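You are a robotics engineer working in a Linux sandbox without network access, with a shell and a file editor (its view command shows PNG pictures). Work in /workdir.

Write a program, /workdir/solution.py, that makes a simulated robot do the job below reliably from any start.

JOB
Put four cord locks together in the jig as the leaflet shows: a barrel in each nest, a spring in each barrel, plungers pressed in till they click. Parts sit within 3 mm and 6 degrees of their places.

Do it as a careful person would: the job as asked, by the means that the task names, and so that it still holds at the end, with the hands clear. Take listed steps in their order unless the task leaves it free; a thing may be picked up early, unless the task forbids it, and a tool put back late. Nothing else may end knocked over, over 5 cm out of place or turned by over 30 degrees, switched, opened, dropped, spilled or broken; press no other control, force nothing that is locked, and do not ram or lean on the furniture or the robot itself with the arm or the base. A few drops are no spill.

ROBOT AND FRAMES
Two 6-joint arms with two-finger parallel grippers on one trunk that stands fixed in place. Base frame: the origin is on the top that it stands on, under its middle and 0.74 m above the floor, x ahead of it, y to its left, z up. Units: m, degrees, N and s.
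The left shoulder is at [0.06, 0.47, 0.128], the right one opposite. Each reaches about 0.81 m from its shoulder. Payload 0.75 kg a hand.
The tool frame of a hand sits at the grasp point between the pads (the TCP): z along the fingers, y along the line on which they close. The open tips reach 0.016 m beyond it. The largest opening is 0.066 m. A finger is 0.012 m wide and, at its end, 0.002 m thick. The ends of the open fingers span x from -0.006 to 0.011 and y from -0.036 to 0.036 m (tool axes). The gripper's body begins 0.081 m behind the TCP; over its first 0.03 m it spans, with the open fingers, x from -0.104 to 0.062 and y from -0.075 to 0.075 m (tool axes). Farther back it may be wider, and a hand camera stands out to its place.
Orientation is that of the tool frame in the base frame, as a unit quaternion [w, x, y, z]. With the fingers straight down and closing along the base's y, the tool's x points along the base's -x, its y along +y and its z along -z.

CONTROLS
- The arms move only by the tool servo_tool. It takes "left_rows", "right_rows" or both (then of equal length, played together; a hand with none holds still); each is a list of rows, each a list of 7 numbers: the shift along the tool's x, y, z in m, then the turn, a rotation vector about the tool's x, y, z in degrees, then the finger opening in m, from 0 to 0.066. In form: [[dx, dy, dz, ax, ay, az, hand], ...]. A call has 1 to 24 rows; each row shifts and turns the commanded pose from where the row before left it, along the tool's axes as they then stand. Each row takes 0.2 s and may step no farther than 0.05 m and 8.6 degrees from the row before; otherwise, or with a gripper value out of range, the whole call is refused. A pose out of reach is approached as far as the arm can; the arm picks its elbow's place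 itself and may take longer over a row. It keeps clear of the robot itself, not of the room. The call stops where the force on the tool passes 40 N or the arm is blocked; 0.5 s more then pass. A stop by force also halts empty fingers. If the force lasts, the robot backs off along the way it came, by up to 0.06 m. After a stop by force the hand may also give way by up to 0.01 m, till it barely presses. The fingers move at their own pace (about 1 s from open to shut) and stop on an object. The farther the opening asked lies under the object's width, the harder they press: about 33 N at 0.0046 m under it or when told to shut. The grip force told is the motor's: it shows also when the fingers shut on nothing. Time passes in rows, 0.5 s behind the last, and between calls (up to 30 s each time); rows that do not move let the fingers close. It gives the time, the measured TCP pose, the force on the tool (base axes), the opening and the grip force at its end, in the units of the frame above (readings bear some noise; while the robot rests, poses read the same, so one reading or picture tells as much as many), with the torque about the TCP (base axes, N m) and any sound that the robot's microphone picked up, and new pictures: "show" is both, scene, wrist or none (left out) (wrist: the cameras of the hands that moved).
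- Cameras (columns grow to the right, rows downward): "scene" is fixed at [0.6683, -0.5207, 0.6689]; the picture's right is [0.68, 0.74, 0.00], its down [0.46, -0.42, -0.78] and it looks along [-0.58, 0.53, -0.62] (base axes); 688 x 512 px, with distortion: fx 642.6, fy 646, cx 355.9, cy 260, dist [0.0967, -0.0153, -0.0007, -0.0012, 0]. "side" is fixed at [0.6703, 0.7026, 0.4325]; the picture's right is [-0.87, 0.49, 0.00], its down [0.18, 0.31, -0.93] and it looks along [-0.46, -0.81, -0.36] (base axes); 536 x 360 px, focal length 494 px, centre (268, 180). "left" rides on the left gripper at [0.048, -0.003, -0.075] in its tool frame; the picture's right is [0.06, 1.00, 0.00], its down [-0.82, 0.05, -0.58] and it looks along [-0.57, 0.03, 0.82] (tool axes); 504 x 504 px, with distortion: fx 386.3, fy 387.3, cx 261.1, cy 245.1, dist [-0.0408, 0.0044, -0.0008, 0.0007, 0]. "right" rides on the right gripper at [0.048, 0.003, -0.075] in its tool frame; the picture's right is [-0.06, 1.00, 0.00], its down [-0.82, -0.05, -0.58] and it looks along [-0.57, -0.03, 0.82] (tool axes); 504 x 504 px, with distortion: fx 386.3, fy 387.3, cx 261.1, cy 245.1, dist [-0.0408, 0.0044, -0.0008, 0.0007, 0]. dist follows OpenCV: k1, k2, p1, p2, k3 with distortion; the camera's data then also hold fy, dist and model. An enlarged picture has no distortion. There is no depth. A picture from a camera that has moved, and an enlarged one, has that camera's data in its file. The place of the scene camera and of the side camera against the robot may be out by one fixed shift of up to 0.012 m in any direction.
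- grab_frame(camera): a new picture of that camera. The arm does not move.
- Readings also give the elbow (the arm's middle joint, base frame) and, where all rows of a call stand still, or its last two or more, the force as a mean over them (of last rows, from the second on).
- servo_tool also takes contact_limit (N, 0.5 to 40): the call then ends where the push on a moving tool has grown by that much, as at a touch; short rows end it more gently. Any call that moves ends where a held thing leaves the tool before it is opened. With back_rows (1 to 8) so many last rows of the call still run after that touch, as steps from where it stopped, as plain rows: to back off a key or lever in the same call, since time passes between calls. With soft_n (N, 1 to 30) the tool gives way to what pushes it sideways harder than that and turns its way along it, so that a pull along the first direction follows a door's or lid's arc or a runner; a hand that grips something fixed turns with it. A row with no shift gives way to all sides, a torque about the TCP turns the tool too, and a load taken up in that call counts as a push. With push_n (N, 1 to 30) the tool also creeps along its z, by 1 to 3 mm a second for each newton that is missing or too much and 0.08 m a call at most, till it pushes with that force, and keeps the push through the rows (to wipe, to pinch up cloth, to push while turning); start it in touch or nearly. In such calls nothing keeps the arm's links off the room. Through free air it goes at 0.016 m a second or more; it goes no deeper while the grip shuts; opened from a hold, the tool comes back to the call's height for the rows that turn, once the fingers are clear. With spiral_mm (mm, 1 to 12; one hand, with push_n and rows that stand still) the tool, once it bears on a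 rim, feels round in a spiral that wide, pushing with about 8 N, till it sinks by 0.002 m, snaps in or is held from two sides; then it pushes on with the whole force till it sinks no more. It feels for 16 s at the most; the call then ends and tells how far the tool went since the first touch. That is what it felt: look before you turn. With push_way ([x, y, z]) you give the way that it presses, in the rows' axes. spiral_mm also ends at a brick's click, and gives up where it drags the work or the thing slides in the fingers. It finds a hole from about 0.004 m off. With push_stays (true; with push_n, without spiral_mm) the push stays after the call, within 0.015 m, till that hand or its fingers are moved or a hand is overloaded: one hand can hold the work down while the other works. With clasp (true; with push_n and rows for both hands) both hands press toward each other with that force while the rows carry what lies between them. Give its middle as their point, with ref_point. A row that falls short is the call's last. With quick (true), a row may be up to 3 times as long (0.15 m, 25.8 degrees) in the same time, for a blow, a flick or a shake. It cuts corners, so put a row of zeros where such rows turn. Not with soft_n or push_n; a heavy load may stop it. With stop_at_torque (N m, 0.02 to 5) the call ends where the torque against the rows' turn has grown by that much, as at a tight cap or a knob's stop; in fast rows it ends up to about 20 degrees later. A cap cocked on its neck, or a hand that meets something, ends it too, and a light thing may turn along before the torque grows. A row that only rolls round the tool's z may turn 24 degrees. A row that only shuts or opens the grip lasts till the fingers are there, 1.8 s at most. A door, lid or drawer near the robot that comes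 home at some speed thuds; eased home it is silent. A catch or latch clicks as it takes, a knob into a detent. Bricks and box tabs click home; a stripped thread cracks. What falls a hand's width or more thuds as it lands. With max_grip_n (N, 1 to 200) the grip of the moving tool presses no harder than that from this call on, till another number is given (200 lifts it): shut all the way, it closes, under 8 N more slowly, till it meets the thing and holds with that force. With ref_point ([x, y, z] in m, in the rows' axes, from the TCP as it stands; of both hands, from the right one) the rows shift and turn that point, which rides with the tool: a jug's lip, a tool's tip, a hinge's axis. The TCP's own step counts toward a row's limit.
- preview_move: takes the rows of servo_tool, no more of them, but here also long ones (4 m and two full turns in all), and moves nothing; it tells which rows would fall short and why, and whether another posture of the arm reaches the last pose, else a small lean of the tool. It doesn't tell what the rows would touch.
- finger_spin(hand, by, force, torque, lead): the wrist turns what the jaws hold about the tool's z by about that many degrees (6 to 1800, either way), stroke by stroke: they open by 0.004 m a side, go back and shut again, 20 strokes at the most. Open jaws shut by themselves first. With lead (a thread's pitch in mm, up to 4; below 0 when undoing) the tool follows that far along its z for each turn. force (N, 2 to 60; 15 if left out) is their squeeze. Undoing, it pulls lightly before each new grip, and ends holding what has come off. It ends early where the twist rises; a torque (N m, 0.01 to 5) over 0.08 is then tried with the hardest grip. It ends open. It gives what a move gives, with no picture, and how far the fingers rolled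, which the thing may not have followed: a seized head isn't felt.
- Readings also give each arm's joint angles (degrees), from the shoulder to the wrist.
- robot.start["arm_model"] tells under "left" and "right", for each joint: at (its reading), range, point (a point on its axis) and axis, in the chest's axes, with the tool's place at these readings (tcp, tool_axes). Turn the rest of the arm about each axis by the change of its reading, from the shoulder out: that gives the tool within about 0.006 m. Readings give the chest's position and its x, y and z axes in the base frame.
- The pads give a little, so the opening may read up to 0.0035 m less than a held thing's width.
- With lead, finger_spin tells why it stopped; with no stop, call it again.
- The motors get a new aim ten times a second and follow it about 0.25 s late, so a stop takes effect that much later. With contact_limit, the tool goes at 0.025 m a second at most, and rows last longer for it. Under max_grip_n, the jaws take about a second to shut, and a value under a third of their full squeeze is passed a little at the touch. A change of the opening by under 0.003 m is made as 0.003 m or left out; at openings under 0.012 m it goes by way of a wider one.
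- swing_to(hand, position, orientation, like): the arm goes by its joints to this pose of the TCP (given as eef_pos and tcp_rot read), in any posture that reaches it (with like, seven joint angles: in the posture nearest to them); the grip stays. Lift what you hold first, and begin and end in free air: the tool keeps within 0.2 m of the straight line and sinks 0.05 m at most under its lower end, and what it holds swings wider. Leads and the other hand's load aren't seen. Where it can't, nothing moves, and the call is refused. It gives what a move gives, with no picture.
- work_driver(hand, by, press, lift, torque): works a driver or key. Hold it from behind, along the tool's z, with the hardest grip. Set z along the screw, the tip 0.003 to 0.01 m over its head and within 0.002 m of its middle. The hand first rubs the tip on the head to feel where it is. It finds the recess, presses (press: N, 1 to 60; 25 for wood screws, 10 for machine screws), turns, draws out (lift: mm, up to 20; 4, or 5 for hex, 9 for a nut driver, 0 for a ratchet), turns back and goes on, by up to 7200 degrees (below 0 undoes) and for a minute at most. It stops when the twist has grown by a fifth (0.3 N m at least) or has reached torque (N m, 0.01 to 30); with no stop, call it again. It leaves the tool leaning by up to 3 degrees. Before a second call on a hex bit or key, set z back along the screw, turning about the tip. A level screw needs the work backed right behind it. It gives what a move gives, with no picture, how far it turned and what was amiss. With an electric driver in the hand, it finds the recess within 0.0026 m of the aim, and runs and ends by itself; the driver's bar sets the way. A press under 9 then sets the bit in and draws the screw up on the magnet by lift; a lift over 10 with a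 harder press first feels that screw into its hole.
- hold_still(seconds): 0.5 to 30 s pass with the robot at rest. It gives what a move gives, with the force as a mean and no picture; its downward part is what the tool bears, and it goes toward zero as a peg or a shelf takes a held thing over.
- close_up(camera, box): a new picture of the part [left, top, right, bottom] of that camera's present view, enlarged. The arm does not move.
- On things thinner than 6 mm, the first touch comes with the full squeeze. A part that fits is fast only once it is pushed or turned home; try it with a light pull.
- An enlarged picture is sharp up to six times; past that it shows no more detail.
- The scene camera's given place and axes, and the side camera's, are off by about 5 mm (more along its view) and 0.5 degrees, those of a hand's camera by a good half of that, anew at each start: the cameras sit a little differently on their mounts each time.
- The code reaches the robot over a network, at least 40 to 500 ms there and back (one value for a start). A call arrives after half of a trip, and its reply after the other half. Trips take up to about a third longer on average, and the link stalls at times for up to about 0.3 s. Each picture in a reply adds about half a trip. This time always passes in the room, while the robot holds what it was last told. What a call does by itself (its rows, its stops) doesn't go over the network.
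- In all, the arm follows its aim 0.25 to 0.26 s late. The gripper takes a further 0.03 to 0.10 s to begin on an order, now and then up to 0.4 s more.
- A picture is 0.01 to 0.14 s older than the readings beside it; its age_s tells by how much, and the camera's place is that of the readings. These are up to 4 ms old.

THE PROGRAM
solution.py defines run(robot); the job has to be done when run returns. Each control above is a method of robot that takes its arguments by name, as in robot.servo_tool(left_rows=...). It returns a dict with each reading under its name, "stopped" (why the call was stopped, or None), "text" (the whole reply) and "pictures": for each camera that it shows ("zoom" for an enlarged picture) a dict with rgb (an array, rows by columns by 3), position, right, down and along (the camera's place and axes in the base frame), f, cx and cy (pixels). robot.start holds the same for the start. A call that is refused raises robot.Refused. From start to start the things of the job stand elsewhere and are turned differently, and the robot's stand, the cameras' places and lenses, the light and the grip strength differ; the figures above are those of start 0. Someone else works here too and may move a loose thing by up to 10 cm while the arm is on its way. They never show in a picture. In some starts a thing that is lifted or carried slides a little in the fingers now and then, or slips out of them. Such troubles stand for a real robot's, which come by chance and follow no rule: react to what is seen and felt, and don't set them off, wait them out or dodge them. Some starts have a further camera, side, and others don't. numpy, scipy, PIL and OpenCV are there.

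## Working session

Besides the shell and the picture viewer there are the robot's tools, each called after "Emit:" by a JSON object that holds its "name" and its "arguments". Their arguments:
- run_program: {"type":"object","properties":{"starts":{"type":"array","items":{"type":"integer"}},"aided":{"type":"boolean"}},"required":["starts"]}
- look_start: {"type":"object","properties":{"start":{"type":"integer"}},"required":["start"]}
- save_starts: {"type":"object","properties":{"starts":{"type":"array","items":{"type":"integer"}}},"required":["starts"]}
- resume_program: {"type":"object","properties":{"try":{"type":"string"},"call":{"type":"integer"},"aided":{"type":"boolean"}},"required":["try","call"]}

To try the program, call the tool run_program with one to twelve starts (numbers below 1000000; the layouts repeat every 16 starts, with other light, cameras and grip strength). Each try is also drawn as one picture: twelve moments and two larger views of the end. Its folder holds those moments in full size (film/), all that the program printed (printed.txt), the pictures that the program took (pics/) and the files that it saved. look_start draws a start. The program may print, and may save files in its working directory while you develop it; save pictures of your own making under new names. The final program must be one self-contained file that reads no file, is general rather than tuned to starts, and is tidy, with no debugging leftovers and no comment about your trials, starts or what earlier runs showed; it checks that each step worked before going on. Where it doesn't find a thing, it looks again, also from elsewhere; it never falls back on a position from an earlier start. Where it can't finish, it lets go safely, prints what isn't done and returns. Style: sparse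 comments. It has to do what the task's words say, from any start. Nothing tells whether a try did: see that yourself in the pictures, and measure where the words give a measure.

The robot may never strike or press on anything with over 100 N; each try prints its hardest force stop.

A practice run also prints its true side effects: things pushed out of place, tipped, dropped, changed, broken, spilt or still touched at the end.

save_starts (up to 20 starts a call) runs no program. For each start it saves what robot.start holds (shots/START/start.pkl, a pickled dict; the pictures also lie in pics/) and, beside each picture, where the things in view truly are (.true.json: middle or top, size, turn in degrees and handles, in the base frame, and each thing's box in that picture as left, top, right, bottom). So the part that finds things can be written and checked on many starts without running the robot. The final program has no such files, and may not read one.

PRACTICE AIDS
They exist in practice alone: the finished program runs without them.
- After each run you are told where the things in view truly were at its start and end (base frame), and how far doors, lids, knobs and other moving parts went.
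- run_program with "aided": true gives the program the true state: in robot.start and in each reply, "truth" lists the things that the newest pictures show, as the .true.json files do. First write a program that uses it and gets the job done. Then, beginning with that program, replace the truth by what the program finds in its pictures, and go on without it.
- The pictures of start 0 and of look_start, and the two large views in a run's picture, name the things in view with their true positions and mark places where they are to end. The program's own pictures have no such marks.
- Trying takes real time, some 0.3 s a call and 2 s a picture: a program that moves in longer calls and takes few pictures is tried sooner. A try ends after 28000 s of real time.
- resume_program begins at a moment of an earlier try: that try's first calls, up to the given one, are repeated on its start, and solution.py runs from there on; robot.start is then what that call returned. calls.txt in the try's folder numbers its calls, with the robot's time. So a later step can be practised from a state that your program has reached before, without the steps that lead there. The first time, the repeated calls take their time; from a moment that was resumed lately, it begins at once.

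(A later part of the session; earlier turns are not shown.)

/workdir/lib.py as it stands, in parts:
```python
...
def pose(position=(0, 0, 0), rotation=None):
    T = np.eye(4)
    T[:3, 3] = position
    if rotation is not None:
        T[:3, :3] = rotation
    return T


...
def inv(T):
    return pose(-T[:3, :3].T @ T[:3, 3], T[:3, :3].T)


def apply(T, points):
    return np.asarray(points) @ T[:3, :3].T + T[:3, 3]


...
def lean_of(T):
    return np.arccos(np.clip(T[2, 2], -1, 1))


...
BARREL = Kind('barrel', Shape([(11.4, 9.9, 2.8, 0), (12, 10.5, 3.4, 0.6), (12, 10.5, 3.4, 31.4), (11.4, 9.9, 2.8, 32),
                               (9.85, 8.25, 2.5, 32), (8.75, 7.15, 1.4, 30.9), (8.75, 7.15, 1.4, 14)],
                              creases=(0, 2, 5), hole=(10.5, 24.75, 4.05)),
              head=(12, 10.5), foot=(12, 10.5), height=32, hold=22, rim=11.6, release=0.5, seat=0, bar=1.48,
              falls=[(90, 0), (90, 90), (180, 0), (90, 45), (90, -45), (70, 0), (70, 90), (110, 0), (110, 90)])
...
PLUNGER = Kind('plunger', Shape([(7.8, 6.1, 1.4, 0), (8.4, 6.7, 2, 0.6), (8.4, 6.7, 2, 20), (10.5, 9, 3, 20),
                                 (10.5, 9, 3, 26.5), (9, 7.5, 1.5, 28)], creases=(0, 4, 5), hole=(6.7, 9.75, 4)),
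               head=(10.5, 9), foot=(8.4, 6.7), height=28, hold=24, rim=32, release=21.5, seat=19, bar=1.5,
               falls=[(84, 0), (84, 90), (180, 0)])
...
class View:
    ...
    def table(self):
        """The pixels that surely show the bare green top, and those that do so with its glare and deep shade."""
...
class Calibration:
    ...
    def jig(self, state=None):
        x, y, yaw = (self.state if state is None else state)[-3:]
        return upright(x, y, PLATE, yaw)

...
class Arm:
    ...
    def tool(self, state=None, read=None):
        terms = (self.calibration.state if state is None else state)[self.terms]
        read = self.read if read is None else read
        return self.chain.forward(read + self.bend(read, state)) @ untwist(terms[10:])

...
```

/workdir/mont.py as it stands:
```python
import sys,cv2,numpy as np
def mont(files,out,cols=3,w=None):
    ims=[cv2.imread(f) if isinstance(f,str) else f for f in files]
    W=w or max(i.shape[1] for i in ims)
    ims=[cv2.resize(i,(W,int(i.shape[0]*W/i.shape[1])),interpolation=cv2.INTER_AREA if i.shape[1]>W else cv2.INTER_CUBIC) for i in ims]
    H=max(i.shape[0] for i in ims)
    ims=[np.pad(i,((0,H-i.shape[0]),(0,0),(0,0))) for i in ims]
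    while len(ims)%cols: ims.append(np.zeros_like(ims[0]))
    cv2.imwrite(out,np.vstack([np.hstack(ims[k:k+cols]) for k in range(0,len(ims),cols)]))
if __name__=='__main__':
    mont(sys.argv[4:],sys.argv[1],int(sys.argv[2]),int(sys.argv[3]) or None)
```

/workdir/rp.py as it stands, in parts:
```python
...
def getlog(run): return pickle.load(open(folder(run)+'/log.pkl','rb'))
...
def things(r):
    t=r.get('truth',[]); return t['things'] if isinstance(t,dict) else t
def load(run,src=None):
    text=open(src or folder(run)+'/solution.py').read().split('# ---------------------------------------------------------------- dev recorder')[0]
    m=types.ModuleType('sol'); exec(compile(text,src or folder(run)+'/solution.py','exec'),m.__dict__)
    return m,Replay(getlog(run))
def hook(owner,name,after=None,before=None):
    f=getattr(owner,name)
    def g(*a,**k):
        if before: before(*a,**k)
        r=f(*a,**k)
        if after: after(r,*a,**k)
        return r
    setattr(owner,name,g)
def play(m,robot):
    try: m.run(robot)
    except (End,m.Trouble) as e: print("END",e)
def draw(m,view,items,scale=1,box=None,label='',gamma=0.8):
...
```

Emit:
{"name": "run_program", "arguments": {"starts": [8,2001,2002,2004,2005,2008,2009,2012,2024,2020], "aided": true}}

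```text
start 8: the program ran to its end; ended at 920 s after 672 calls; force stops 0; side effects: none; picture: runs/039_start8/film.png
truly, at the start (base frame, m): cord lock barrel middle [0.032, 0.321, 0.016], turned -99.0 degrees; steel spring middle [0.184, 0.283, 0.008], turned -55.0 degrees; cord lock barrel middle [-0.012, 0.21, 0.016], turned -88.0 degrees; steel spring middle [0.041, 0.164, 0.008], turned -73.0 degrees; cord lock barrel middle [0.134, 0.342, 0.016], turned -96.0 degrees; steel spring middle [0.184, 0.352, 0.008], turned -72.0 degrees; cord lock barrel middle [0.033, 0.117, 0.016], turned -51.0 degrees; steel spring middle [0.147, 0.283, 0.008], turned -55.0 degrees; cord lock plunger middle [0.063, -0.162, 0.014], turned -115.0 degrees; cord lock plunger middle [0.022, -0.23, 0.014], turned -77.0 degrees; cord lock plunger middle [0.112, -0.181, 0.014], turned -89.0 degrees; cord lock plunger middle [0.2, -0.129, 0.014], turned -62.0 degrees; shock cord reel middle [0.5, -0.43, 0.043], turned 30.0 degrees; shock cord reel middle [0.52, -0.31, 0.043], turned 154.0 degrees
truly, at the end (base frame, m): cord lock barrel middle [0.124, 0.068, 0.026], turned 90.0 degrees; cord lock barrel middle [0.124, 0.012, 0.026], turned 90.0 degrees; cord lock barrel middle [0.124, 0.124, 0.026], turned -90.0 degrees; steel spring middle [0.123, 0.123, 0.021], turned 103.0 degrees; cord lock barrel middle [0.124, -0.044, 0.026], turned 90.0 degrees; steel spring middle [0.124, 0.069, 0.021], turned 139.0 degrees; cord lock plunger middle [0.124, -0.044, 0.043], turned -90.0 degrees; cord lock plunger middle [0.124, 0.012, 0.043], turned -90.0 degrees; cord lock plunger middle [0.124, 0.068, 0.043], turned 91.0 degrees; cord lock plunger middle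 [0.124, 0.124, 0.043], turned -90.0 degrees; shock cord reel middle [0.5, -0.43, 0.043], turned 30.0 degrees; shock cord reel middle [0.52, -0.31, 0.043], turned 154.0 degrees; leaflet middle [0.385, 0.064, 0.133], turned -83.0 degrees
All four cord locks are put together.

start 2001: the program ran to its end; ended at 937 s after 690 calls; force stops 0; side effects: none; picture: runs/039_start2001/film.png
truly, at the start (base frame, m): cord lock barrel middle [-0.001, 0.338, 0.016], turned -119.0 degrees; steel spring middle [0.056, 0.329, 0.008], turned -99.0 degrees; cord lock barrel middle [-0.018, 0.244, 0.016], turned -91.0 degrees; steel spring middle [0.253, 0.102, 0.008], turned -75.0 degrees; cord lock barrel middle [0.031, 0.188, 0.016], turned -95.0 degrees; steel spring middle [0.208, 0.333, 0.008], turned -79.0 degrees; cord lock barrel middle [0.086, 0.277, 0.016], turned -112.0 degrees; steel spring middle [0.264, 0.177, 0.008], turned -97.0 degrees; cord lock plunger middle [-0.002, -0.17, 0.014], turned -114.0 degrees; cord lock plunger middle [0.178, -0.098, 0.014], turned -92.0 degrees; cord lock plunger middle [0.276, -0.145, 0.014], turned -88.0 degrees; cord lock plunger middle [0.041, -0.09, 0.014], turned -58.0 degrees; shock cord reel middle [0.5, -0.43, 0.043], turned 30.0 degrees; shock cord reel middle [0.52, -0.31, 0.043], turned 154.0 degrees; leaflet middle [0.447, 0.153, 0.133], turned -79.0 degrees
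truly, at the end (base frame, m): cord lock barrel middle [0.124, 0.124, 0.026], turned -90.0 degrees; steel spring middle [0.124, 0.124, 0.021], turned -26.0 degrees; cord lock barrel middle [0.124, 0.012, 0.026], turned 90.0 degrees; steel spring middle [0.123, -0.044, 0.021], turned -74.0 degrees; cord lock barrel middle [0.124, -0.044, 0.026], turned -90.0 degrees; steel spring middle [0.124, 0.068, 0.021], turned 111.0 degrees; cord lock barrel middle [0.124, 0.068, 0.026], turned -90.0 degrees; steel spring middle [0.124, 0.012, 0.021], turned 112.0 degrees; cord lock plunger middle [0.124, 0.012, 0.043], turned -90.0 degrees; cord lock plunger middle [0.124, 0.124, 0.043], turned -91.0 degrees; cord lock plunger middle [0.124, 0.068, 0.043], turned -90.0 degrees; cord lock plunger middle [0.124, -0.044, 0.043], turned 90.0 degrees; shock cord reel middle [0.5, -0.43, 0.043], turned 30.0 degrees; shock cord reel middle [0.52, -0.31, 0.043], turned 154.0 degrees; leaflet middle [0.447, 0.153, 0.133], turned -79.0 degrees
All four cord locks are put together.

start 2002: the program ran to its end; ended at 1378 s after 985 calls; force stops 1, the hardest at 40 N; side effects: none; picture: runs/039_start2002/film.png
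truly, at the start (base frame, m): cord lock barrel middle [-0.006, 0.318, 0.016], turned -109.0 degrees; cord lock barrel middle [-0.028, 0.149, 0.016], turned -60.0 degrees; cord lock barrel middle [0.043, 0.29, 0.016], turned -78.0 degrees; steel spring middle [0.195, 0.199, 0.008], turned -68.0 degrees; cord lock barrel middle [0.057, 0.23, 0.016], turned -106.0 degrees; steel spring middle [0.207, 0.294, 0.008], turned -87.0 degrees; cord lock plunger middle [-0.043, -0.066, 0.014], turned -126.0 degrees; cord lock plunger middle [0.05, -0.129, 0.014], turned -91.0 degrees; cord lock plunger middle [0.237, -0.164, 0.014], turned -71.0 degrees; cord lock plunger middle [0.163, -0.184, 0.014], turned -82.0 degrees; shock cord reel middle [0.5, -0.43, 0.043], turned 30.0 degrees; shock cord reel middle [0.52, -0.31, 0.043], turned 154.0 degrees; leaflet middle [0.389, 0.012, 0.133], turned -86.0 degrees
truly, at the end (base frame, m): cord lock barrel middle [0.124, 0.124, 0.026], turned 90.0 degrees; cord lock barrel middle [0.124, -0.046, 0.028], turned -90.0 degrees; cord lock barrel middle [0.124, 0.068, 0.026], turned -90.0 degrees; cord lock barrel middle [0.124, 0.012, 0.026], turned -90.0 degrees; cord lock plunger middle [0.229, -0.144, 0.014], turned -29.0 degrees; cord lock plunger middle [0.124, 0.068, 0.043], turned -91.0 degrees; cord lock plunger middle [0.124, 0.124, 0.043], turned 89.0 degrees; cord lock plunger middle [0.124, 0.012, 0.043], turned 91.0 degrees; shock cord reel middle [0.5, -0.43, 0.043], turned 30.0 degrees; shock cord reel middle [0.52, -0.31, 0.043], turned 154.0 degrees
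Stopped: no plunger could be put into nest 1
Not done: the plunger in nest 1

start 2004: the program ran to its end; ended at 817 s after 654 calls; force stops 0; side effects: none; picture: runs/039_start2004/film.png
truly, at the start (base frame, m): cord lock barrel middle [0.04, 0.293, 0.016], turned -113.0 degrees; steel spring middle [0.024, 0.22, 0.008], turned -68.0 degrees; cord lock barrel middle [0.028, 0.159, 0.016], turned -64.0 degrees; steel spring middle [0.093, 0.269, 0.008], turned -64.0 degrees; cord lock barrel middle [0.087, 0.344, 0.016], turned -69.0 degrees; steel spring middle [0.192, 0.183, 0.008], turned -89.0 degrees; cord lock barrel middle [0.099, 0.221, 0.016], turned -58.0 degrees; steel spring middle [0.191, 0.096, 0.008], turned -99.0 degrees; cord lock plunger middle [0.203, -0.051, 0.014], turned -124.0 degrees; cord lock plunger middle [0.046, -0.153, 0.014], turned -121.0 degrees; cord lock plunger middle [0.161, -0.149, 0.014], turned -122.0 degrees; cord lock plunger middle [0.032, -0.254, 0.014], turned -109.0 degrees; shock cord reel middle [0.5, -0.43, 0.043], turned 30.0 degrees; shock cord reel middle [0.52, -0.31, 0.043], turned 154.0 degrees; leaflet middle [0.417, 0.158, 0.133], turned -104.0 degrees
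truly, at the end (base frame, m): cord lock barrel middle [0.124, 0.068, 0.026], turned -90.0 degrees; steel spring middle [0.124, 0.068, 0.021], turned 107.0 degrees; cord lock barrel middle [0.124, -0.044, 0.026], turned 90.0 degrees; cord lock barrel middle [0.124, 0.124, 0.026], turned -90.0 degrees; cord lock barrel middle [0.124, 0.012, 0.026], turned -90.0 degrees; cord lock plunger middle [0.124, 0.124, 0.043], turned -90.0 degrees; cord lock plunger middle [0.124, 0.012, 0.043], turned -90.0 degrees; cord lock plunger middle [0.124, 0.068, 0.043], turned -91.0 degrees; cord lock plunger middle [0.124, -0.044, 0.043], turned 90.0 degrees; shock cord reel middle [0.5, -0.43, 0.043], turned 30.0 degrees; shock cord reel middle [0.52, -0.31, 0.043], turned 154.0 degrees; leaflet middle [0.417, 0.158, 0.133], turned -104.0 degrees
All four cord locks are put together.

start 2005: the program ran to its end; ended at 1004 s after 646 calls; force stops 0; side effects: none; picture: runs/039_start2005/film.png
truly, at the start (base frame, m): cord lock barrel middle [0.14, 0.339, 0.016], turned -92.0 degrees; steel spring middle [0.039, 0.234, 0.008], turned -116.0 degrees; cord lock barrel middle [0.016, 0.165, 0.016], turned -106.0 degrees; steel spring middle [0.033, 0.116, 0.008], turned -61.0 degrees; cord lock barrel middle [-0.005, 0.29, 0.016], turned -74.0 degrees; steel spring middle [0.152, 0.266, 0.008], turned -122.0 degrees; cord lock barrel middle [0.108, 0.24, 0.016], turned -87.0 degrees; steel spring middle [0.12, 0.295, 0.008], turned -111.0 degrees; cord lock plunger middle [0.028, -0.147, 0.014], turned -101.0 degrees; cord lock plunger middle [0.097, -0.197, 0.014], turned -110.0 degrees; cord lock plunger middle [0.089, -0.144, 0.014], turned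 -69.0 degrees; cord lock plunger middle [0.118, -0.241, 0.014], turned -51.0 degrees; shock cord reel middle [0.5, -0.43, 0.043], turned 30.0 degrees; shock cord reel middle [0.52, -0.31, 0.043], turned 154.0 degrees
truly, at the end (base frame, m): cord lock barrel middle [0.124, 0.068, 0.026], turned 90.0 degrees; cord lock barrel middle [0.124, 0.012, 0.026], turned -90.0 degrees; cord lock barrel middle [0.124, 0.124, 0.026], turned -90.0 degrees; steel spring middle [0.125, 0.069, 0.021], turned 66.0 degrees; cord lock barrel middle [0.124, -0.044, 0.026], turned -90.0 degrees; steel spring middle [0.125, 0.124, 0.021], turned -58.0 degrees; cord lock plunger middle [0.124, 0.068, 0.043], turned -91.0 degrees; cord lock plunger middle [0.124, -0.044, 0.043], turned -90.0 degrees; cord lock plunger middle [0.124, 0.012, 0.043], turned -89.0 degrees; cord lock plunger middle [0.124, 0.124, 0.043], turned 90.0 degrees; shock cord reel middle [0.5, -0.43, 0.043], turned 30.0 degrees; shock cord reel middle [0.52, -0.31, 0.043], turned 154.0 degrees
All four cord locks are put together.

start 2008: the program ran to its end; ended at 902 s after 696 calls; force stops 0; side effects: none; picture: runs/039_start2008/film.png
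truly, at the start (base frame, m): cord lock barrel middle [0.032, 0.321, 0.016], turned -99.0 degrees; steel spring middle [0.184, 0.283, 0.008], turned -55.0 degrees; cord lock barrel middle [-0.012, 0.21, 0.016], turned -88.0 degrees; steel spring middle [0.041, 0.164, 0.008], turned -73.0 degrees; cord lock barrel middle [0.134, 0.342, 0.016], turned -96.0 degrees; steel spring middle [0.184, 0.352, 0.008], turned -72.0 degrees; cord lock barrel middle [0.033, 0.117, 0.016], turned -51.0 degrees; steel spring middle [0.147, 0.283, 0.008], turned -55.0 degrees; cord lock plunger middle [0.063, -0.162, 0.014], turned -115.0 degrees; cord lock plunger middle [0.022, -0.23, 0.014], turned -77.0 degrees; cord lock plunger middle [0.112, -0.181, 0.014], turned -89.0 degrees; cord lock plunger middle [0.2, -0.129, 0.014], turned -62.0 degrees; shock cord reel middle [0.5, -0.43, 0.043], turned 30.0 degrees; shock cord reel middle [0.52, -0.31, 0.043], turned 154.0 degrees; leaflet middle [0.385, 0.064, 0.133], turned -83.0 degrees
truly, at the end (base frame, m): cord lock barrel middle [0.124, 0.068, 0.026], turned 90.0 degrees; cord lock barrel middle [0.124, 0.012, 0.026], turned 90.0 degrees; cord lock barrel middle [0.124, 0.124, 0.026], turned -90.0 degrees; steel spring middle [0.125, 0.123, 0.021], turned 106.0 degrees; cord lock barrel middle [0.124, -0.044, 0.026], turned 90.0 degrees; steel spring middle [0.124, 0.069, 0.021], turned -16.0 degrees; cord lock plunger middle [0.124, 0.124, 0.043], turned 89.0 degrees; cord lock plunger middle [0.124, 0.012, 0.043], turned -91.0 degrees; cord lock plunger middle [0.124, 0.068, 0.043], turned 91.0 degrees; cord lock plunger middle [0.124, -0.044, 0.043], turned -89.0 degrees; shock cord reel middle [0.5, -0.43, 0.043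], turned 30.0 degrees; shock cord reel middle [0.52, -0.31, 0.043], turned 154.0 degrees; leaflet middle [0.385, 0.064, 0.133], turned -83.0 degrees
All four cord locks are put together.

start 2009: the program ran to its end; ended at 797 s after 644 calls; force stops 0; side effects: none; picture: runs/039_start2009/film.png
truly, at the start (base frame, m): cord lock barrel middle [0.124, 0.342, 0.016], turned -75.0 degrees; cord lock barrel middle [-0.023, 0.133, 0.016], turned -82.0 degrees; steel spring middle [0.261, 0.195, 0.008], turned -126.0 degrees; cord lock barrel middle [-0.001, 0.204, 0.016], turned -69.0 degrees; steel spring middle [0.263, 0.303, 0.008], turned -53.0 degrees; cord lock barrel middle [0.028, 0.114, 0.016], turned -50.0 degrees; steel spring middle [0.207, 0.105, 0.008], turned -77.0 degrees; cord lock plunger middle [0.193, -0.171, 0.014], turned -69.0 degrees; cord lock plunger middle [0.078, -0.235, 0.014], turned -114.0 degrees; cord lock plunger middle [0.022, -0.116, 0.014], turned -104.0 degrees; cord lock plunger middle [0.154, -0.266, 0.014], turned -63.0 degrees; shock cord reel middle [0.5, -0.43, 0.043], turned 30.0 degrees; shock cord reel middle [0.52, -0.31, 0.043], turned 154.0 degrees
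truly, at the end (base frame, m): cord lock barrel middle [0.124, 0.124, 0.026], turned -90.0 degrees; steel spring middle [0.125, 0.124, 0.021], turned 0.0 degrees; cord lock barrel middle [0.124, 0.012, 0.026], turned -90.0 degrees; cord lock barrel middle [0.124, -0.044, 0.026], turned 90.0 degrees; steel spring middle [0.124, 0.069, 0.021], turned 140.0 degrees; cord lock barrel middle [0.124, 0.068, 0.026], turned -90.0 degrees; cord lock plunger middle [0.124, 0.124, 0.043], turned -92.0 degrees; cord lock plunger middle [0.124, -0.044, 0.043], turned 89.0 degrees; cord lock plunger middle [0.124, 0.068, 0.043], turned -90.0 degrees; cord lock plunger middle [0.124, 0.012, 0.043], turned 91.0 degrees; shock cord reel middle [0.5, -0.43, 0.043], turned 30.0 degrees; shock cord reel middle [0.52, -0.31, 0.043], turned 154.0 degrees
All four cord locks are put together.

start 2012: the program ran to its end; ended at 803 s after 636 calls; force stops 0; side effects: none; picture: runs/039_start2012/film.png
truly, at the start (base frame, m): cord lock barrel middle [-0.009, 0.332, 0.016], turned -104.0 degrees; steel spring middle [0.124, 0.221, 0.008], turned -96.0 degrees; cord lock barrel middle [-0.039, 0.239, 0.016], turned -55.0 degrees; steel spring middle [0.176, 0.229, 0.008], turned -113.0 degrees; cord lock barrel middle [0.105, 0.343, 0.016], turned -78.0 degrees; steel spring middle [0.142, 0.329, 0.008], turned -93.0 degrees; cord lock barrel middle [0.193, 0.168, 0.016], turned -71.0 degrees; steel spring middle [0.142, 0.253, 0.008], turned -96.0 degrees; cord lock plunger middle [-0.019, -0.162, 0.014], turned -63.0 degrees; cord lock plunger middle [0.213, -0.206, 0.014], turned -122.0 degrees; cord lock plunger middle [0.25, -0.125, 0.014],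 turned -100.0 degrees; cord lock plunger middle [0.038, -0.225, 0.014], turned -86.0 degrees; shock cord reel middle [0.5, -0.43, 0.043], turned 30.0 degrees; shock cord reel middle [0.52, -0.31, 0.043], turned 154.0 degrees; leaflet middle [0.378, 0.134, 0.133], turned -86.0 degrees
truly, at the end (base frame, m): cord lock barrel middle [0.124, 0.068, 0.026], turned -90.0 degrees; steel spring middle [0.125, 0.012, 0.021], turned -7.0 degrees; cord lock barrel middle [0.124, 0.012, 0.026], turned 90.0 degrees; cord lock barrel middle [0.124, 0.124, 0.026], turned -90.0 degrees; steel spring middle [0.124, 0.125, 0.021], turned 78.0 degrees; cord lock barrel middle [0.124, -0.044, 0.026], turned -91.0 degrees; steel spring middle [0.125, 0.067, 0.021], turned -14.0 degrees; cord lock plunger middle [0.124, 0.068, 0.043], turned 89.0 degrees; cord lock plunger middle [0.124, 0.012, 0.043], turned -90.0 degrees; cord lock plunger middle [0.124, 0.124, 0.043], turned -91.0 degrees; cord lock plunger middle [0.124, -0.044, 0.043], turned -91.0 degrees; shock cord reel middle [0.5, -0.43, 0.043], turned 30.0 degrees; shock cord reel middle [0.52, -0.31, 0.043], turned 154.0 degrees; leaflet middle [0.378, 0.134, 0.133], turned -86.0 degrees
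All four cord locks are put together.

start 2024: the program ran to its end; ended at 783 s after 631 calls; force stops 0; side effects: none; picture: runs/039_start2024/film.png
truly, at the start (base frame, m): cord lock barrel middle [0.032, 0.321, 0.016], turned -99.0 degrees; steel spring middle [0.184, 0.283, 0.008], turned -55.0 degrees; cord lock barrel middle [-0.012, 0.21, 0.016], turned -88.0 degrees; steel spring middle [0.041, 0.164, 0.008], turned -73.0 degrees; cord lock barrel middle [0.134, 0.342, 0.016], turned -96.0 degrees; steel spring middle [0.184, 0.352, 0.008], turned -72.0 degrees; cord lock barrel middle [0.033, 0.117, 0.016], turned -51.0 degrees; steel spring middle [0.147, 0.283, 0.008], turned -55.0 degrees; cord lock plunger middle [0.063, -0.162, 0.014], turned -115.0 degrees; cord lock plunger middle [0.022, -0.23, 0.014], turned -77.0 degrees; cord lock plunger middle [0.112, -0.181, 0.014], turned -89.0 degrees; cord lock plunger middle [0.2, -0.129, 0.014], turned -62.0 degrees; shock cord reel middle [0.5, -0.43, 0.043], turned 30.0 degrees; shock cord reel middle [0.52, -0.31, 0.043], turned 154.0 degrees; leaflet middle [0.385, 0.064, 0.133], turned -83.0 degrees
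truly, at the end (base frame, m): cord lock barrel middle [0.124, 0.068, 0.026], turned 90.0 degrees; cord lock barrel middle [0.124, 0.012, 0.026], turned -90.0 degrees; cord lock barrel middle [0.124, 0.124, 0.026], turned -90.0 degrees; steel spring middle [0.124, 0.124, 0.021], turned 0.0 degrees; cord lock barrel middle [0.124, -0.044, 0.026], turned 90.0 degrees; steel spring middle [0.124, 0.068, 0.021], turned 135.0 degrees; cord lock plunger middle [0.124, 0.068, 0.043], turned -90.0 degrees; cord lock plunger middle [0.124, -0.044, 0.043], turned -91.0 degrees; cord lock plunger middle [0.124, 0.012, 0.043], turned -90.0 degrees; cord lock plunger middle [0.124, 0.124, 0.043], turned -91.0 degrees; shock cord reel middle [0.5, -0.43, 0.043], turned 30.0 degrees; shock cord reel middle [0.52, -0.31, 0.043], turned 154.0 degrees; leaflet middle [0.385, 0.064, 0.133], turned -83.0 degrees
All four cord locks are put together.

start 2020: the program ran to its end; ended at 904 s after 661 calls; force stops 0; side effects: none; picture: runs/039_start2020/film.png
truly, at the start (base frame, m): cord lock barrel middle [0.04, 0.293, 0.016], turned -113.0 degrees; steel spring middle [0.024, 0.22, 0.008], turned -68.0 degrees; cord lock barrel middle [0.028, 0.159, 0.016], turned -64.0 degrees; steel spring middle [0.093, 0.269, 0.008], turned -64.0 degrees; cord lock barrel middle [0.087, 0.344, 0.016], turned -69.0 degrees; steel spring middle [0.192, 0.183, 0.008], turned -89.0 degrees; cord lock barrel middle [0.099, 0.221, 0.016], turned -58.0 degrees; steel spring middle [0.191, 0.096, 0.008], turned -99.0 degrees; cord lock plunger middle [0.203, -0.051, 0.014], turned -124.0 degrees; cord lock plunger middle [0.046, -0.153, 0.014], turned -121.0 degrees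; cord lock plunger middle [0.161, -0.149, 0.014], turned -122.0 degrees; cord lock plunger middle [0.032, -0.254, 0.014], turned -109.0 degrees; shock cord reel middle [0.5, -0.43, 0.043], turned 30.0 degrees; shock cord reel middle [0.52, -0.31, 0.043], turned 154.0 degrees; leaflet middle [0.417, 0.158, 0.133], turned -104.0 degrees
truly, at the end (base frame, m): cord lock barrel middle [0.124, 0.068, 0.026], turned -90.0 degrees; steel spring middle [0.124, 0.068, 0.021], turned 99.0 degrees; cord lock barrel middle [0.124, -0.044, 0.026], turned 90.0 degrees; cord lock barrel middle [0.124, 0.124, 0.026], turned -90.0 degrees; cord lock barrel middle [0.124, 0.012, 0.026], turned 90.0 degrees; cord lock plunger middle [0.124, 0.124, 0.043], turned -90.0 degrees; cord lock plunger middle [0.124, 0.012, 0.043], turned -89.0 degrees; cord lock plunger middle [0.124, 0.068, 0.043], turned -90.0 degrees; cord lock plunger middle [0.124, -0.044, 0.043], turned 89.0 degrees; shock cord reel middle [0.5, -0.43, 0.043], turned 30.0 degrees; shock cord reel middle [0.52, -0.31, 0.043], turned 154.0 degrees; leaflet middle [0.417, 0.158, 0.133], turned -104.0 degrees
All four cord locks are put together.
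```

```bash
cd /workdir; grep -vE "  lower|   jig|SHOWS|   seated|   wedge|   ring|   centre" runs/039_start2002/notes.txt | tail -n +30 | cut -c1-150 | head -70
```

```text
grip spring left 0.0112 0.0126 7.934 [-1.01  0.74 -0.31  0.17 -0.07  0.04]
   load 0.7518 0.7518 [-0.01  0.05 -0.64 -0.09 -0.15 -0.  ]
insert spring left 2 24.3799 24.8687 2.0112 8.3663 93.7162
fill spring 3 [5.29]
grip spring left 0.0 0.0126 24.0562 [-0.07 -0.39 -0.32  0.32 -0.11 -0.16]
TROUBLE the grip missed the spring
fill spring 3 [4.12]
TROUBLE the spring is not where it was seen
fill spring 3 [3.99]
grip spring left 0.0112 0.0126 24.0427 [ 0.08  0.14 -0.3   0.09  0.1  -0.16]
   load 0.5532 0.7178 [-0.44  0.09 -2.77 -0.55  0.14 -0.  ]
insert spring left 3 27.5395 28.057 1.9825 24.1769 106.416
fill plunger 3 [ inf 8.71 6.34 6.27]
grip plunger right 0.0166 0.018 24.409 [-0.95 -0.12 -1.09 -0.13  0.15  0.05]
   load 0.6487 0.6487 [-1.39  0.17  1.37 -0.48 -0.79  0.23]
insert plunger right 3 20.9933 21.5 8.2323 23.7808 58.8904
pressed 1
fill plunger 2 [ inf 3.55 3.57]
grip plunger right 0.0166 0.018 8.582 [-0.8   0.12 -0.57 -0.2   0.03 -0.05]
   load 0.6715 0.6715 [ 0.21  0.02 -0.12  0.02  0.08  0.11]
insert plunger right 2 21.5724 21.5 9.5256 8.0905 56.8636
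pressed 1
fill plunger 1 [inf 0.5]
TROUBLE the plunger is not where it was seen
fill plunger 1 [inf]
fill plunger 1 [ inf 0.22]
TROUBLE the plunger is not where it was seen
fill plunger 1 [inf]
fill plunger 1 [inf 0.4]
grip plunger right 0.0196 0.021 0.6351 [-0.42  0.53 -0.16 -0.11 -0.31 -0.16]
   load 0.6431 0.6431 [-0.7   0.04  0.51  0.    0.33 -0.32]
insert plunger right 1 22.1687 21.5 11.9374 0.5931 66.0387
pressed 1
fill plunger 0 [inf]
fill plunger 0 [inf]
fill plunger 0 [inf]
fill plunger 0 [inf]
fill plunger 0 [inf]
fill plunger 0 [5.22]
grip plunger right 0.0166 0.018 16.0495 [ 1.42 -1.39 -0.98  0.23  0.3  -0.31]
   load 0.6239 0.751 [-0.25  0.08  1.93 -0.01 -2.72  0.52]
insert plunger right 0 29.4392 21.5 18.3149 17.9925 61.7723
TROUBLE the plunger did not go in
   load 0.6174 0.6174 [-0.33 -0.23  1.16 -0.01 -0.07  0.23]
insert plunger right 0 28.0194 21.5 18.0275 18.4354 61.7787
TROUBLE stopped in row 2 (right hand): the force on the tool passed its limit at 40 N (the readings are from after the stop); the commanded pose is no
   load 0.2851 0.7111 [-0.94  0.18 -4.49 -0.21 29.22  0.4 ]
TROUBLE the plunger has turned in the hand
set down plunger [ 228. -144.    0.] 0.0
   load 0.5651 0.5651 [-0.71  0.09  1.36 -0.3  -0.32  0.17]
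fill plunger 0 [0.46]
TROUBLE the plunger is not where it was seen
fill plunger 0 []
fill plunger 0 [0.44]
TROUBLE the plunger is not where it was seen
fill plunger 0 []
fill plunger 0 [0.21]
TROUBLE the plunger is not where it was seen
fill plunger 0 []
fill plunger 0 [0.25]
TROUBLE the plunger is not where it was seen
fill plunger 0 []
fill plunger 0 [0.37]
TROUBLE the plunger is not where it was seen
fill plunger 0 []
fill plunger 0 [0.22]
TROUBLE the plunger is not where it was seen
fill plunger 0 []
fill plunger 0 []
fill plunger 0 []
```

```bash
cd /workdir && cat > tmp/nest1.py <<'EOF'
from rp import *
import sys
log=getlog(sys.argv[1]); x,y=float(sys.argv[2]),float(sys.argv[3]); last=None; L=None
for n,(c,k,r) in enumerate(log):
    if isinstance(r,str): continue
    if 'left_eef_pos' in r: L=r
    s=sorted((t['name'].split()[-1],tuple(int(v) for v in np.round(np.array(t['centre'])*1000)),t.get('tilt')) for t in things(r) if np.hypot(t['centre'][0]-x,t['centre'][1]-y)<0.015 and t['centre'][2]<0.05 and 'plunger' not in t['name'])
    if s and s!=last and n>int(sys.argv[4]): print(n,c,s,np.round(np.array(L['right_eef_pos'])*1000),round(L['right_opening']*1000,1),np.round(L['right_ft_force']), (r.get('stopped') or '')[:60])
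    if s: last=s
EOF
./py tmp/nest1.py 039_start2002 0.124 -0.044 100 | head -50
```

```text
108 servo_tool [('barrel', (123, -44, 47), 1)] [ 366. -441.  320.] 66.0 [0. 0. 0.] 
109 servo_tool [('barrel', (124, -43, 44), 1)] [ 366. -441.  320.] 66.0 [-0. -0. -0.] 
110 servo_tool [('barrel', (124, -44, 40), 1)] [ 366. -441.  320.] 66.0 [-1.  0.  0.] 
111 servo_tool [('barrel', (123, -44, 39), 1)] [ 366. -441.  320.] 66.0 [1. 0. 0.] 
112 servo_tool [('barrel', (122, -43, 37), 0)] [ 366. -441.  320.] 66.0 [ 1.  0. -0.] 
113 servo_tool [('barrel', (123, -44, 36), 0)] [ 366. -441.  320.] 66.0 [ 1. -1.  0.] 
114 servo_tool [('barrel', (124, -44, 33), 1)] [ 366. -441.  320.] 66.0 [ 0.  0. -0.] 
115 servo_tool [('barrel', (123, -44, 31), 1)] [ 366. -441.  320.] 66.0 [ 0. -1.  0.] 
116 servo_tool [('barrel', (124, -44, 28), 1)] [ 366. -441.  320.] 66.0 [ 0. -0. -0.] 
118 servo_tool [('barrel', (124, -44, 26), 0)] [ 366. -441.  320.] 66.0 [ 0. -0.  0.] 
316 servo_tool [('barrel', (124, -44, 26), 0), ('spring', (122, -44, 49), 2)] [ 366. -442.  320.] 66.0 [ 0. -0.  0.] 
317 servo_tool [('barrel', (124, -44, 26), 0), ('spring', (123, -43, 46), 2)] [ 366. -442.  320.] 66.0 [ 1. -0.  0.] 
318 servo_tool [('barrel', (124, -44, 26), 0), ('spring', (123, -44, 44), 2)] [ 366. -442.  320.] 66.0 [-1. -1.  0.] 
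319 servo_tool [('barrel', (124, -44, 26), 0), ('spring', (123, -44, 42), 2)] [ 366. -442.  320.] 66.0 [0. 1. 0.] 
320 servo_tool [('barrel', (124, -44, 26), 0), ('spring', (124, -45, 42), 2)] [ 366. -442.  320.] 66.0 [ 0. -1. -0.] 
321 servo_tool [('barrel', (124, -44, 26), 0), ('spring', (124, -44, 21), 0)] [ 366. -442.  320.] 66.0 [-1. -0.  1.] 
331 grab_frame [('barrel', (124, -44, 26), 0)] [ 366. -442.  320.] 66.0 [ 0.  0. -0.] 
349 grab_frame [('barrel', (124, -44, 26), 0), ('spring', (124, -44, 21), 0)] [ 366. -442.  320.] 66.0 [-0.  0.  0.] 
372 grab_frame [('barrel', (124, -44, 26), 0)] [ 366. -442.  320.] 66.0 [1. 0. 0.] 
623 grab_frame [('barrel', (124, -44, 26), 0), ('spring', (124, -44, 21), 0)] [ 210. -188.  199.] 65.7 [ 2.  1. -2.] 
627 grab_frame [('barrel', (124, -44, 26), 0)] [ 160. -179.   87.] 32.6 [-0. -1. -2.] 
638 grab_frame [('barrel', (124, -44, 26), 0), ('spring', (124, -44, 21), 0)] [172. -84. 196.] 65.7 [3. 8. 4.] 
641 grab_frame [('barrel', (124, -44, 26), 0)] [ -46. -136.  197.] 65.7 [-1.  5.  0.] 
665 grab_frame [('barrel', (124, -44, 26), 0), ('spring', (124, -44, 21), 0)] [119.  18.  96.] 19.6 [-0. -7. -1.] 
695 grab_frame [('barrel', (124, -44, 26), 0)] [ 42.  22. 133.] 32.6 [ 3. 23.  5.] 
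706 grab_frame [('barrel', (124, -44, 26), 0), ('spring', (124, -44, 21), 0)] [-42. -57. 322.] 32.6 [ 1. -1. -2.] 
715 grab_frame [('barrel', (124, -44, 26), 0)] [ 160. -134.  199.] 65.7 [-0. -4. -3.] 
749 grab_frame [('barrel', (124, -44, 26), 0), ('spring', (124, -44, 21), 0)] [118. -44.  95.] 65.7 [ -1. -11.  -4.] 
761 grab_frame [('barrel', (124, -44, 26), 0)] [-61. -75.  84.] 29.6 [-0.  1. -1.] 
788 servo_tool [('barrel', (124, -44, 26), 1)] [121. -31.  72.] 16.6 [ 1. 10.  9.] 
792 servo_tool [('barrel', (124, -44, 26), 2)] [122. -29.  71.] 16.6 [-0.  7. 14.] 
795 servo_tool [('barrel', (124, -44, 26), 0)] [121. -28.  87.] 16.6 [ 0.  2. -2.] 
807 servo_tool [('barrel', (124, -44, 26), 1)] [121. -30.  71.] 16.6 [-2.  1. 10.] 
809 servo_tool [('barrel', (124, -44, 26), 2)] [121. -30.  70.] 16.6 [-0.  4. 15.] 
810 servo_tool [('barrel', (124, -45, 26), 2)] [121. -30.  70.] 16.6 [-2. -2. 10.] 
812 servo_tool [('barrel', (124, -45, 26), 4)] [121. -30.  70.] 16.6 [-2.  1. 14.] 
813 servo_tool [('barrel', (124, -46, 27), 10)] [122. -29.  66.] 16.6 [-1. -7. 12.] 
814 servo_tool [('barrel', (124, -46, 28), 12)] [122. -29.  65.] 16.6 [ 1.  9. 16.] 
815 servo_tool [('barrel', (124, -46, 28), 13)] [122. -28.  63.] 16.6 [ 2. 15. 20.] 
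819 servo_tool [('barrel', (124, -46, 28), 12)] [122. -28.  63.] 16.6 [-0. -2.  1.] stopped in row 2 (right hand): the force on the tool passed 
822 servo_tool [('barrel', (124, -46, 28), 9)] [121. -29. 100.] 16.6 [ 0. -4. -3.] 
848 grab_frame [('barrel', (124, -46, 28), 9), ('spring', (124, -45, 23), 9)] [143. -50.  82.] 29.6 [ 0. -3. -3.] 
852 grab_frame [('barrel', (124, -46, 28), 9)] [ 231. -136.   87.] 32.6 [ 0.  2. -0.] 
856 grab_frame [('barrel', (124, -46, 28), 9), ('spring', (124, -45, 23), 9)] [ 246. -237.  199.] 65.7 [ 1.  1. -1.] 
862 grab_frame [('barrel', (124, -46, 28), 9)] [ 250. -231.  194.] 65.7 [-5. -2. -6.] 
866 grab_frame [('barrel', (124, -46, 28), 9), ('spring', (124, -45, 23), 9)] [118. -41.  96.] 65.7 [2. 4. 0.] 
876 grab_frame [('barrel', (124, -46, 28), 9)] [ 230. -134.   85.] 32.6 [ 1.  4. -1.] 
880 grab_frame [('barrel', (124, -46, 28), 9), ('spring', (124, -45, 23), 9)] [ 199. -218.  198.] 65.7 [-0. -1. -2.] 
884 grab_frame [('barrel', (124, -46, 28), 9)] [ 229. -137.   85.] 32.6 [3. 7. 1.] 
888 grab_frame [('barrel', (124, -46, 28), 9), ('spring', (124, -45, 23), 9)] [ 104. -196.  196.] 65.7 [-1. -2. -2.] 
```

```bash
cd /workdir && cat > tmp/p2002.py <<'EOF'
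from rp import *
m,robot=load('039_start2002'); m.note=lambda *a:None
ims=[]; S=[]
def sp(r,s,arm,view,fallen=None):
    f=sys._getframe(2)
    if f.f_code.co_name=='approach' and arm.name=='right':
        S.append(dict(n=robot.n,pic=robot.log[robot.n][2]['pictures'][arm.name],final=view.pose.copy(),blind=np.packbits(view.blind),old=f.f_locals['old'].T,jig=s.calibration.jig(),found=len(r),table=np.packbits(view.table[1]),fallen=bool(fallen)))
        if robot.n>620 and len(ims)<7 and (not r or robot.n<800): ims.append(draw(m,view,[([(p.kind.shape,np.eye(4))],m.inv(view.pose)@p.T) for p in r],1,None,str(robot.n)))
def sn(r,s,arm,view,number):
    if arm.load is m.PLUNGER:
        T=m.inv(arm.mount)@arm.hold
        tr=[t for t in things(robot.last) if 'plunger' in t['name'] and t['centre'][2]>0.05]
        est=m.apply(m.inv(r)@arm.tool()@arm.hold,m.PLUNGER.middle)
        print(robot.n,number,'est rel nest',m.apply(m.pose(rotation=r[:3,:3]),est)*1000,'true',[(np.array(t['centre'])*1000-[124,-44+56*number,10],t['tilt'],t['yaw']) for t in tr], 'est lean %.1f'%(m.lean_of(arm.tool()@arm.hold)/m.DEG))
        if number==0 and robot.n<800: ims.append(draw(m,view,[([(m.PLUNGER.shape,np.eye(4))],T),([(m.BARREL.shape,np.eye(4))],m.inv(view.pose)@r,[(m.PLUNGER.shape,T)],(0,255,0))],3,[170,60,350,270],str(robot.n)))
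hook(m.Bench,'see_parts',after=sp); hook(m.Job,'see_nest',after=sn)
play(m,robot)
pickle.dump(S,open('tmp/p2002.pkl','wb'))
print([(d['n'],d['found']) for d in S])
mont(ims,'tmp/o.png',4,380)
EOF
./py tmp/p2002.py; grep -n -A70 "grip plunger right 0.0166 0.018 16.0495" runs/039_start2002/notes.txt | cut -c1-100 | head -48
```

```text
537 3 est rel nest [ 0.27 -0.06 63.66] true [(array([ 1.,  1., 63.]), 1, 89.0)] est lean 0.7
586 2 est rel nest [-0.87  0.48 64.81] true [(array([-1.,  1., 64.]), 1, -91.0)] est lean 0.2
665 1 est rel nest [-0.59 -0.88 65.  ] true [(array([ 0., -1., 66.]), 0, 91.0)] est lean 0.3
781 0 est rel nest [-0.13  0.71 61.86] true [(array([ 0.,  0., 62.]), 1, 89.0)] est lean 2.5
798 0 est rel nest [-0.72  0.47 62.43] true [(array([-1., -2., 65.]), 11, 90.0)] est lean 0.1
826 0 est rel nest [-0.16 -5.15 70.49] true [(array([ 0., -5., 70.]), 30, 89.0)] est lean 29.2
Stopped: no plunger could be put into nest 1
Not done: the plunger in nest 1
[(517, 2), (569, 1), (616, 0), (627, 0), (645, 1), (761, 1), (852, 0), (876, 0), (884, 0), (895, 0), (920, 0), (928, 0)]
463:grip plunger right 0.0166 0.018 16.0495 [ 1.42 -1.39 -0.98  0.23  0.3  -0.31]
464-   load 0.6239 0.751 [-0.25  0.08  1.93 -0.01 -2.72  0.52]
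465-   jig right 23 0.6305 742 11
466-   lower 21.2 0.4 [0.65 0.7 ] 0.1305 [0.7 4.  5.4]
467-   lower 18.7 0.4 [0.35 0.22] 0.3109 [1.4 3.3 5.7]
468-   lower 14.5 0.0 [ 0.04 -0.22] 0.3511 [-0.1 -7.4  0.5]
469-   lower 12.8 0.8 [-0.14  0.41] 0.2747 [0.4 4.6 6. ]
470-   lower 9.4 0.0 [-0.47 -1.05] 0.2332 [ 0.6 10.1  9.1]
471-   lower 9.3 2.4 [-0.47 -1.05] 0.3367 [ 0.4  3.5 10.3]
472-   lower 9.0 4.6 [-0.15  0.05] 0.2085 [-0.7 -1.  11.7]
473-   lower 8.2 6.4 [0.27 0.95] 0.4672 [-0.9 -2.  10.9]
474-   lower 7.9 8.6 [-0.03  0.86] 0.3736 [-0.1  7.1 14. ]
475-insert plunger right 0 29.4392 21.5 18.3149 17.9925 61.7723
476-TROUBLE the plunger did not go in
477-   load 0.6174 0.6174 [-0.33 -0.23  1.16 -0.01 -0.07  0.23]
478-   jig right 24 0.6284 690 11
479-   lower 19.1 0.0 [0.75 0.3 ] 0.1957 [1.5 4.5 5. ]
480-   lower 15.7 0.0 [ 0.25 -0.15] 0.2605 [-0.3 -3.3  1.9]
481-   lower 12.5 0.0 [ 0.25 -0.12] 0.1058 [1.  5.4 5. ]
482-   lower 11.5 1.5 [-0.14  0.19] 0.1065 [1.4 1.9 5.1]
483-   lower 8.5 0.0 [-0.83  0.14] 0.2669 [-0.2  3.8  5.3]
484-   lower 7.3 1.3 [-0.64  0.06] 0.356 [-0.4  4.2  6.5]
485-   lower 6.8 3.3 [-0.45 -0.23] 0.2725 [-1.5  0.6  9.9]
486-   lower 6.6 5.6 [-0.44  0.17] 0.2728 [-0.3  6.1 13.7]
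487-   lower 6.5 8.0 [-0.33  0.04] 0.2576 [-0.3  4.2 15.3]
488-insert plunger right 0 28.0194 21.5 18.0275 18.4354 61.7787
489-   lower 18.9 2.9 [-0.22  0.04] 0.2163 [-1.9 -1.5 10.5]
490-   lower 18.8 5.8 [-0.03  0.04] 0.2166 [ 0.   2.4 13.8]
491-   lower 18.2 8.2 [0.06 0.07] 0.1668 [-1.5  1.3 14.3]
492-   lower 14.7 7.6 [0.38 0.7 ] 0.1751 [-0.8 -6.9 11.6]
493-   lower 13.7 9.6 [0.29 1.01] 0.1766 [ 0.8  9.2 16.3]
494-   lower 12.1 11.1 [0.6  1.42] 0.4362 [ 1.6 14.7 20.1]
495-   lower 12.1 14.1 [0.61 1.41] 0.4236 [ 2.  15.8 23.3]
496-   lower 12.1 17.1 [0.52 1.39] 0.456 [ 1.9 19.1 26.7]
497-   lower 11.9 19.9 [0.62 1.39] 0.4563 [ 1.9 23.1 29.8]
498-TROUBLE stopped in row 2 (right hand): the force on the tool passed its limit at 40 N (the readi
499-   load 0.2851 0.7111 [-0.94  0.18 -4.49 -0.21 29.22  0.4 ]
500-   jig right 25 0.6572 633 11
501-TROUBLE the plunger has turned in the hand
502-set down plunger [ 228. -144.    0.] 0.0
503-   load 0.5651 0.5651 [-0.71  0.09  1.36 -0.3  -0.32  0.17]
504-   lower 16.1 0.0 [0.07 0.75] 0.286 [0.4 2.2 5.7]
505-   lower 14.0 0.0 [-0.64  0.19] 0.243 [ 0.  -0.3  4.7]
506-   lower 12.3 0.3 [-0.21 -0.  ] 0.2398 [-0.1  2.5  5.4]
507-   lower 10.7 0.0 [0.02 0.23] 0.3369 [-0.2  2.6  5.3]
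508-   lower 9.0 0.4 [ 0.61 -0.78] 0.583 [1.3 2.5 6. ]
509-   lower 6.7 0.0 [-0.87  0.03] 0.1993 [-0.7  2.9  5.2]
510-   lower 5.1 0.4 [-0.41  0.33] 0.213 [ 0.1  4.4 11.7]
```

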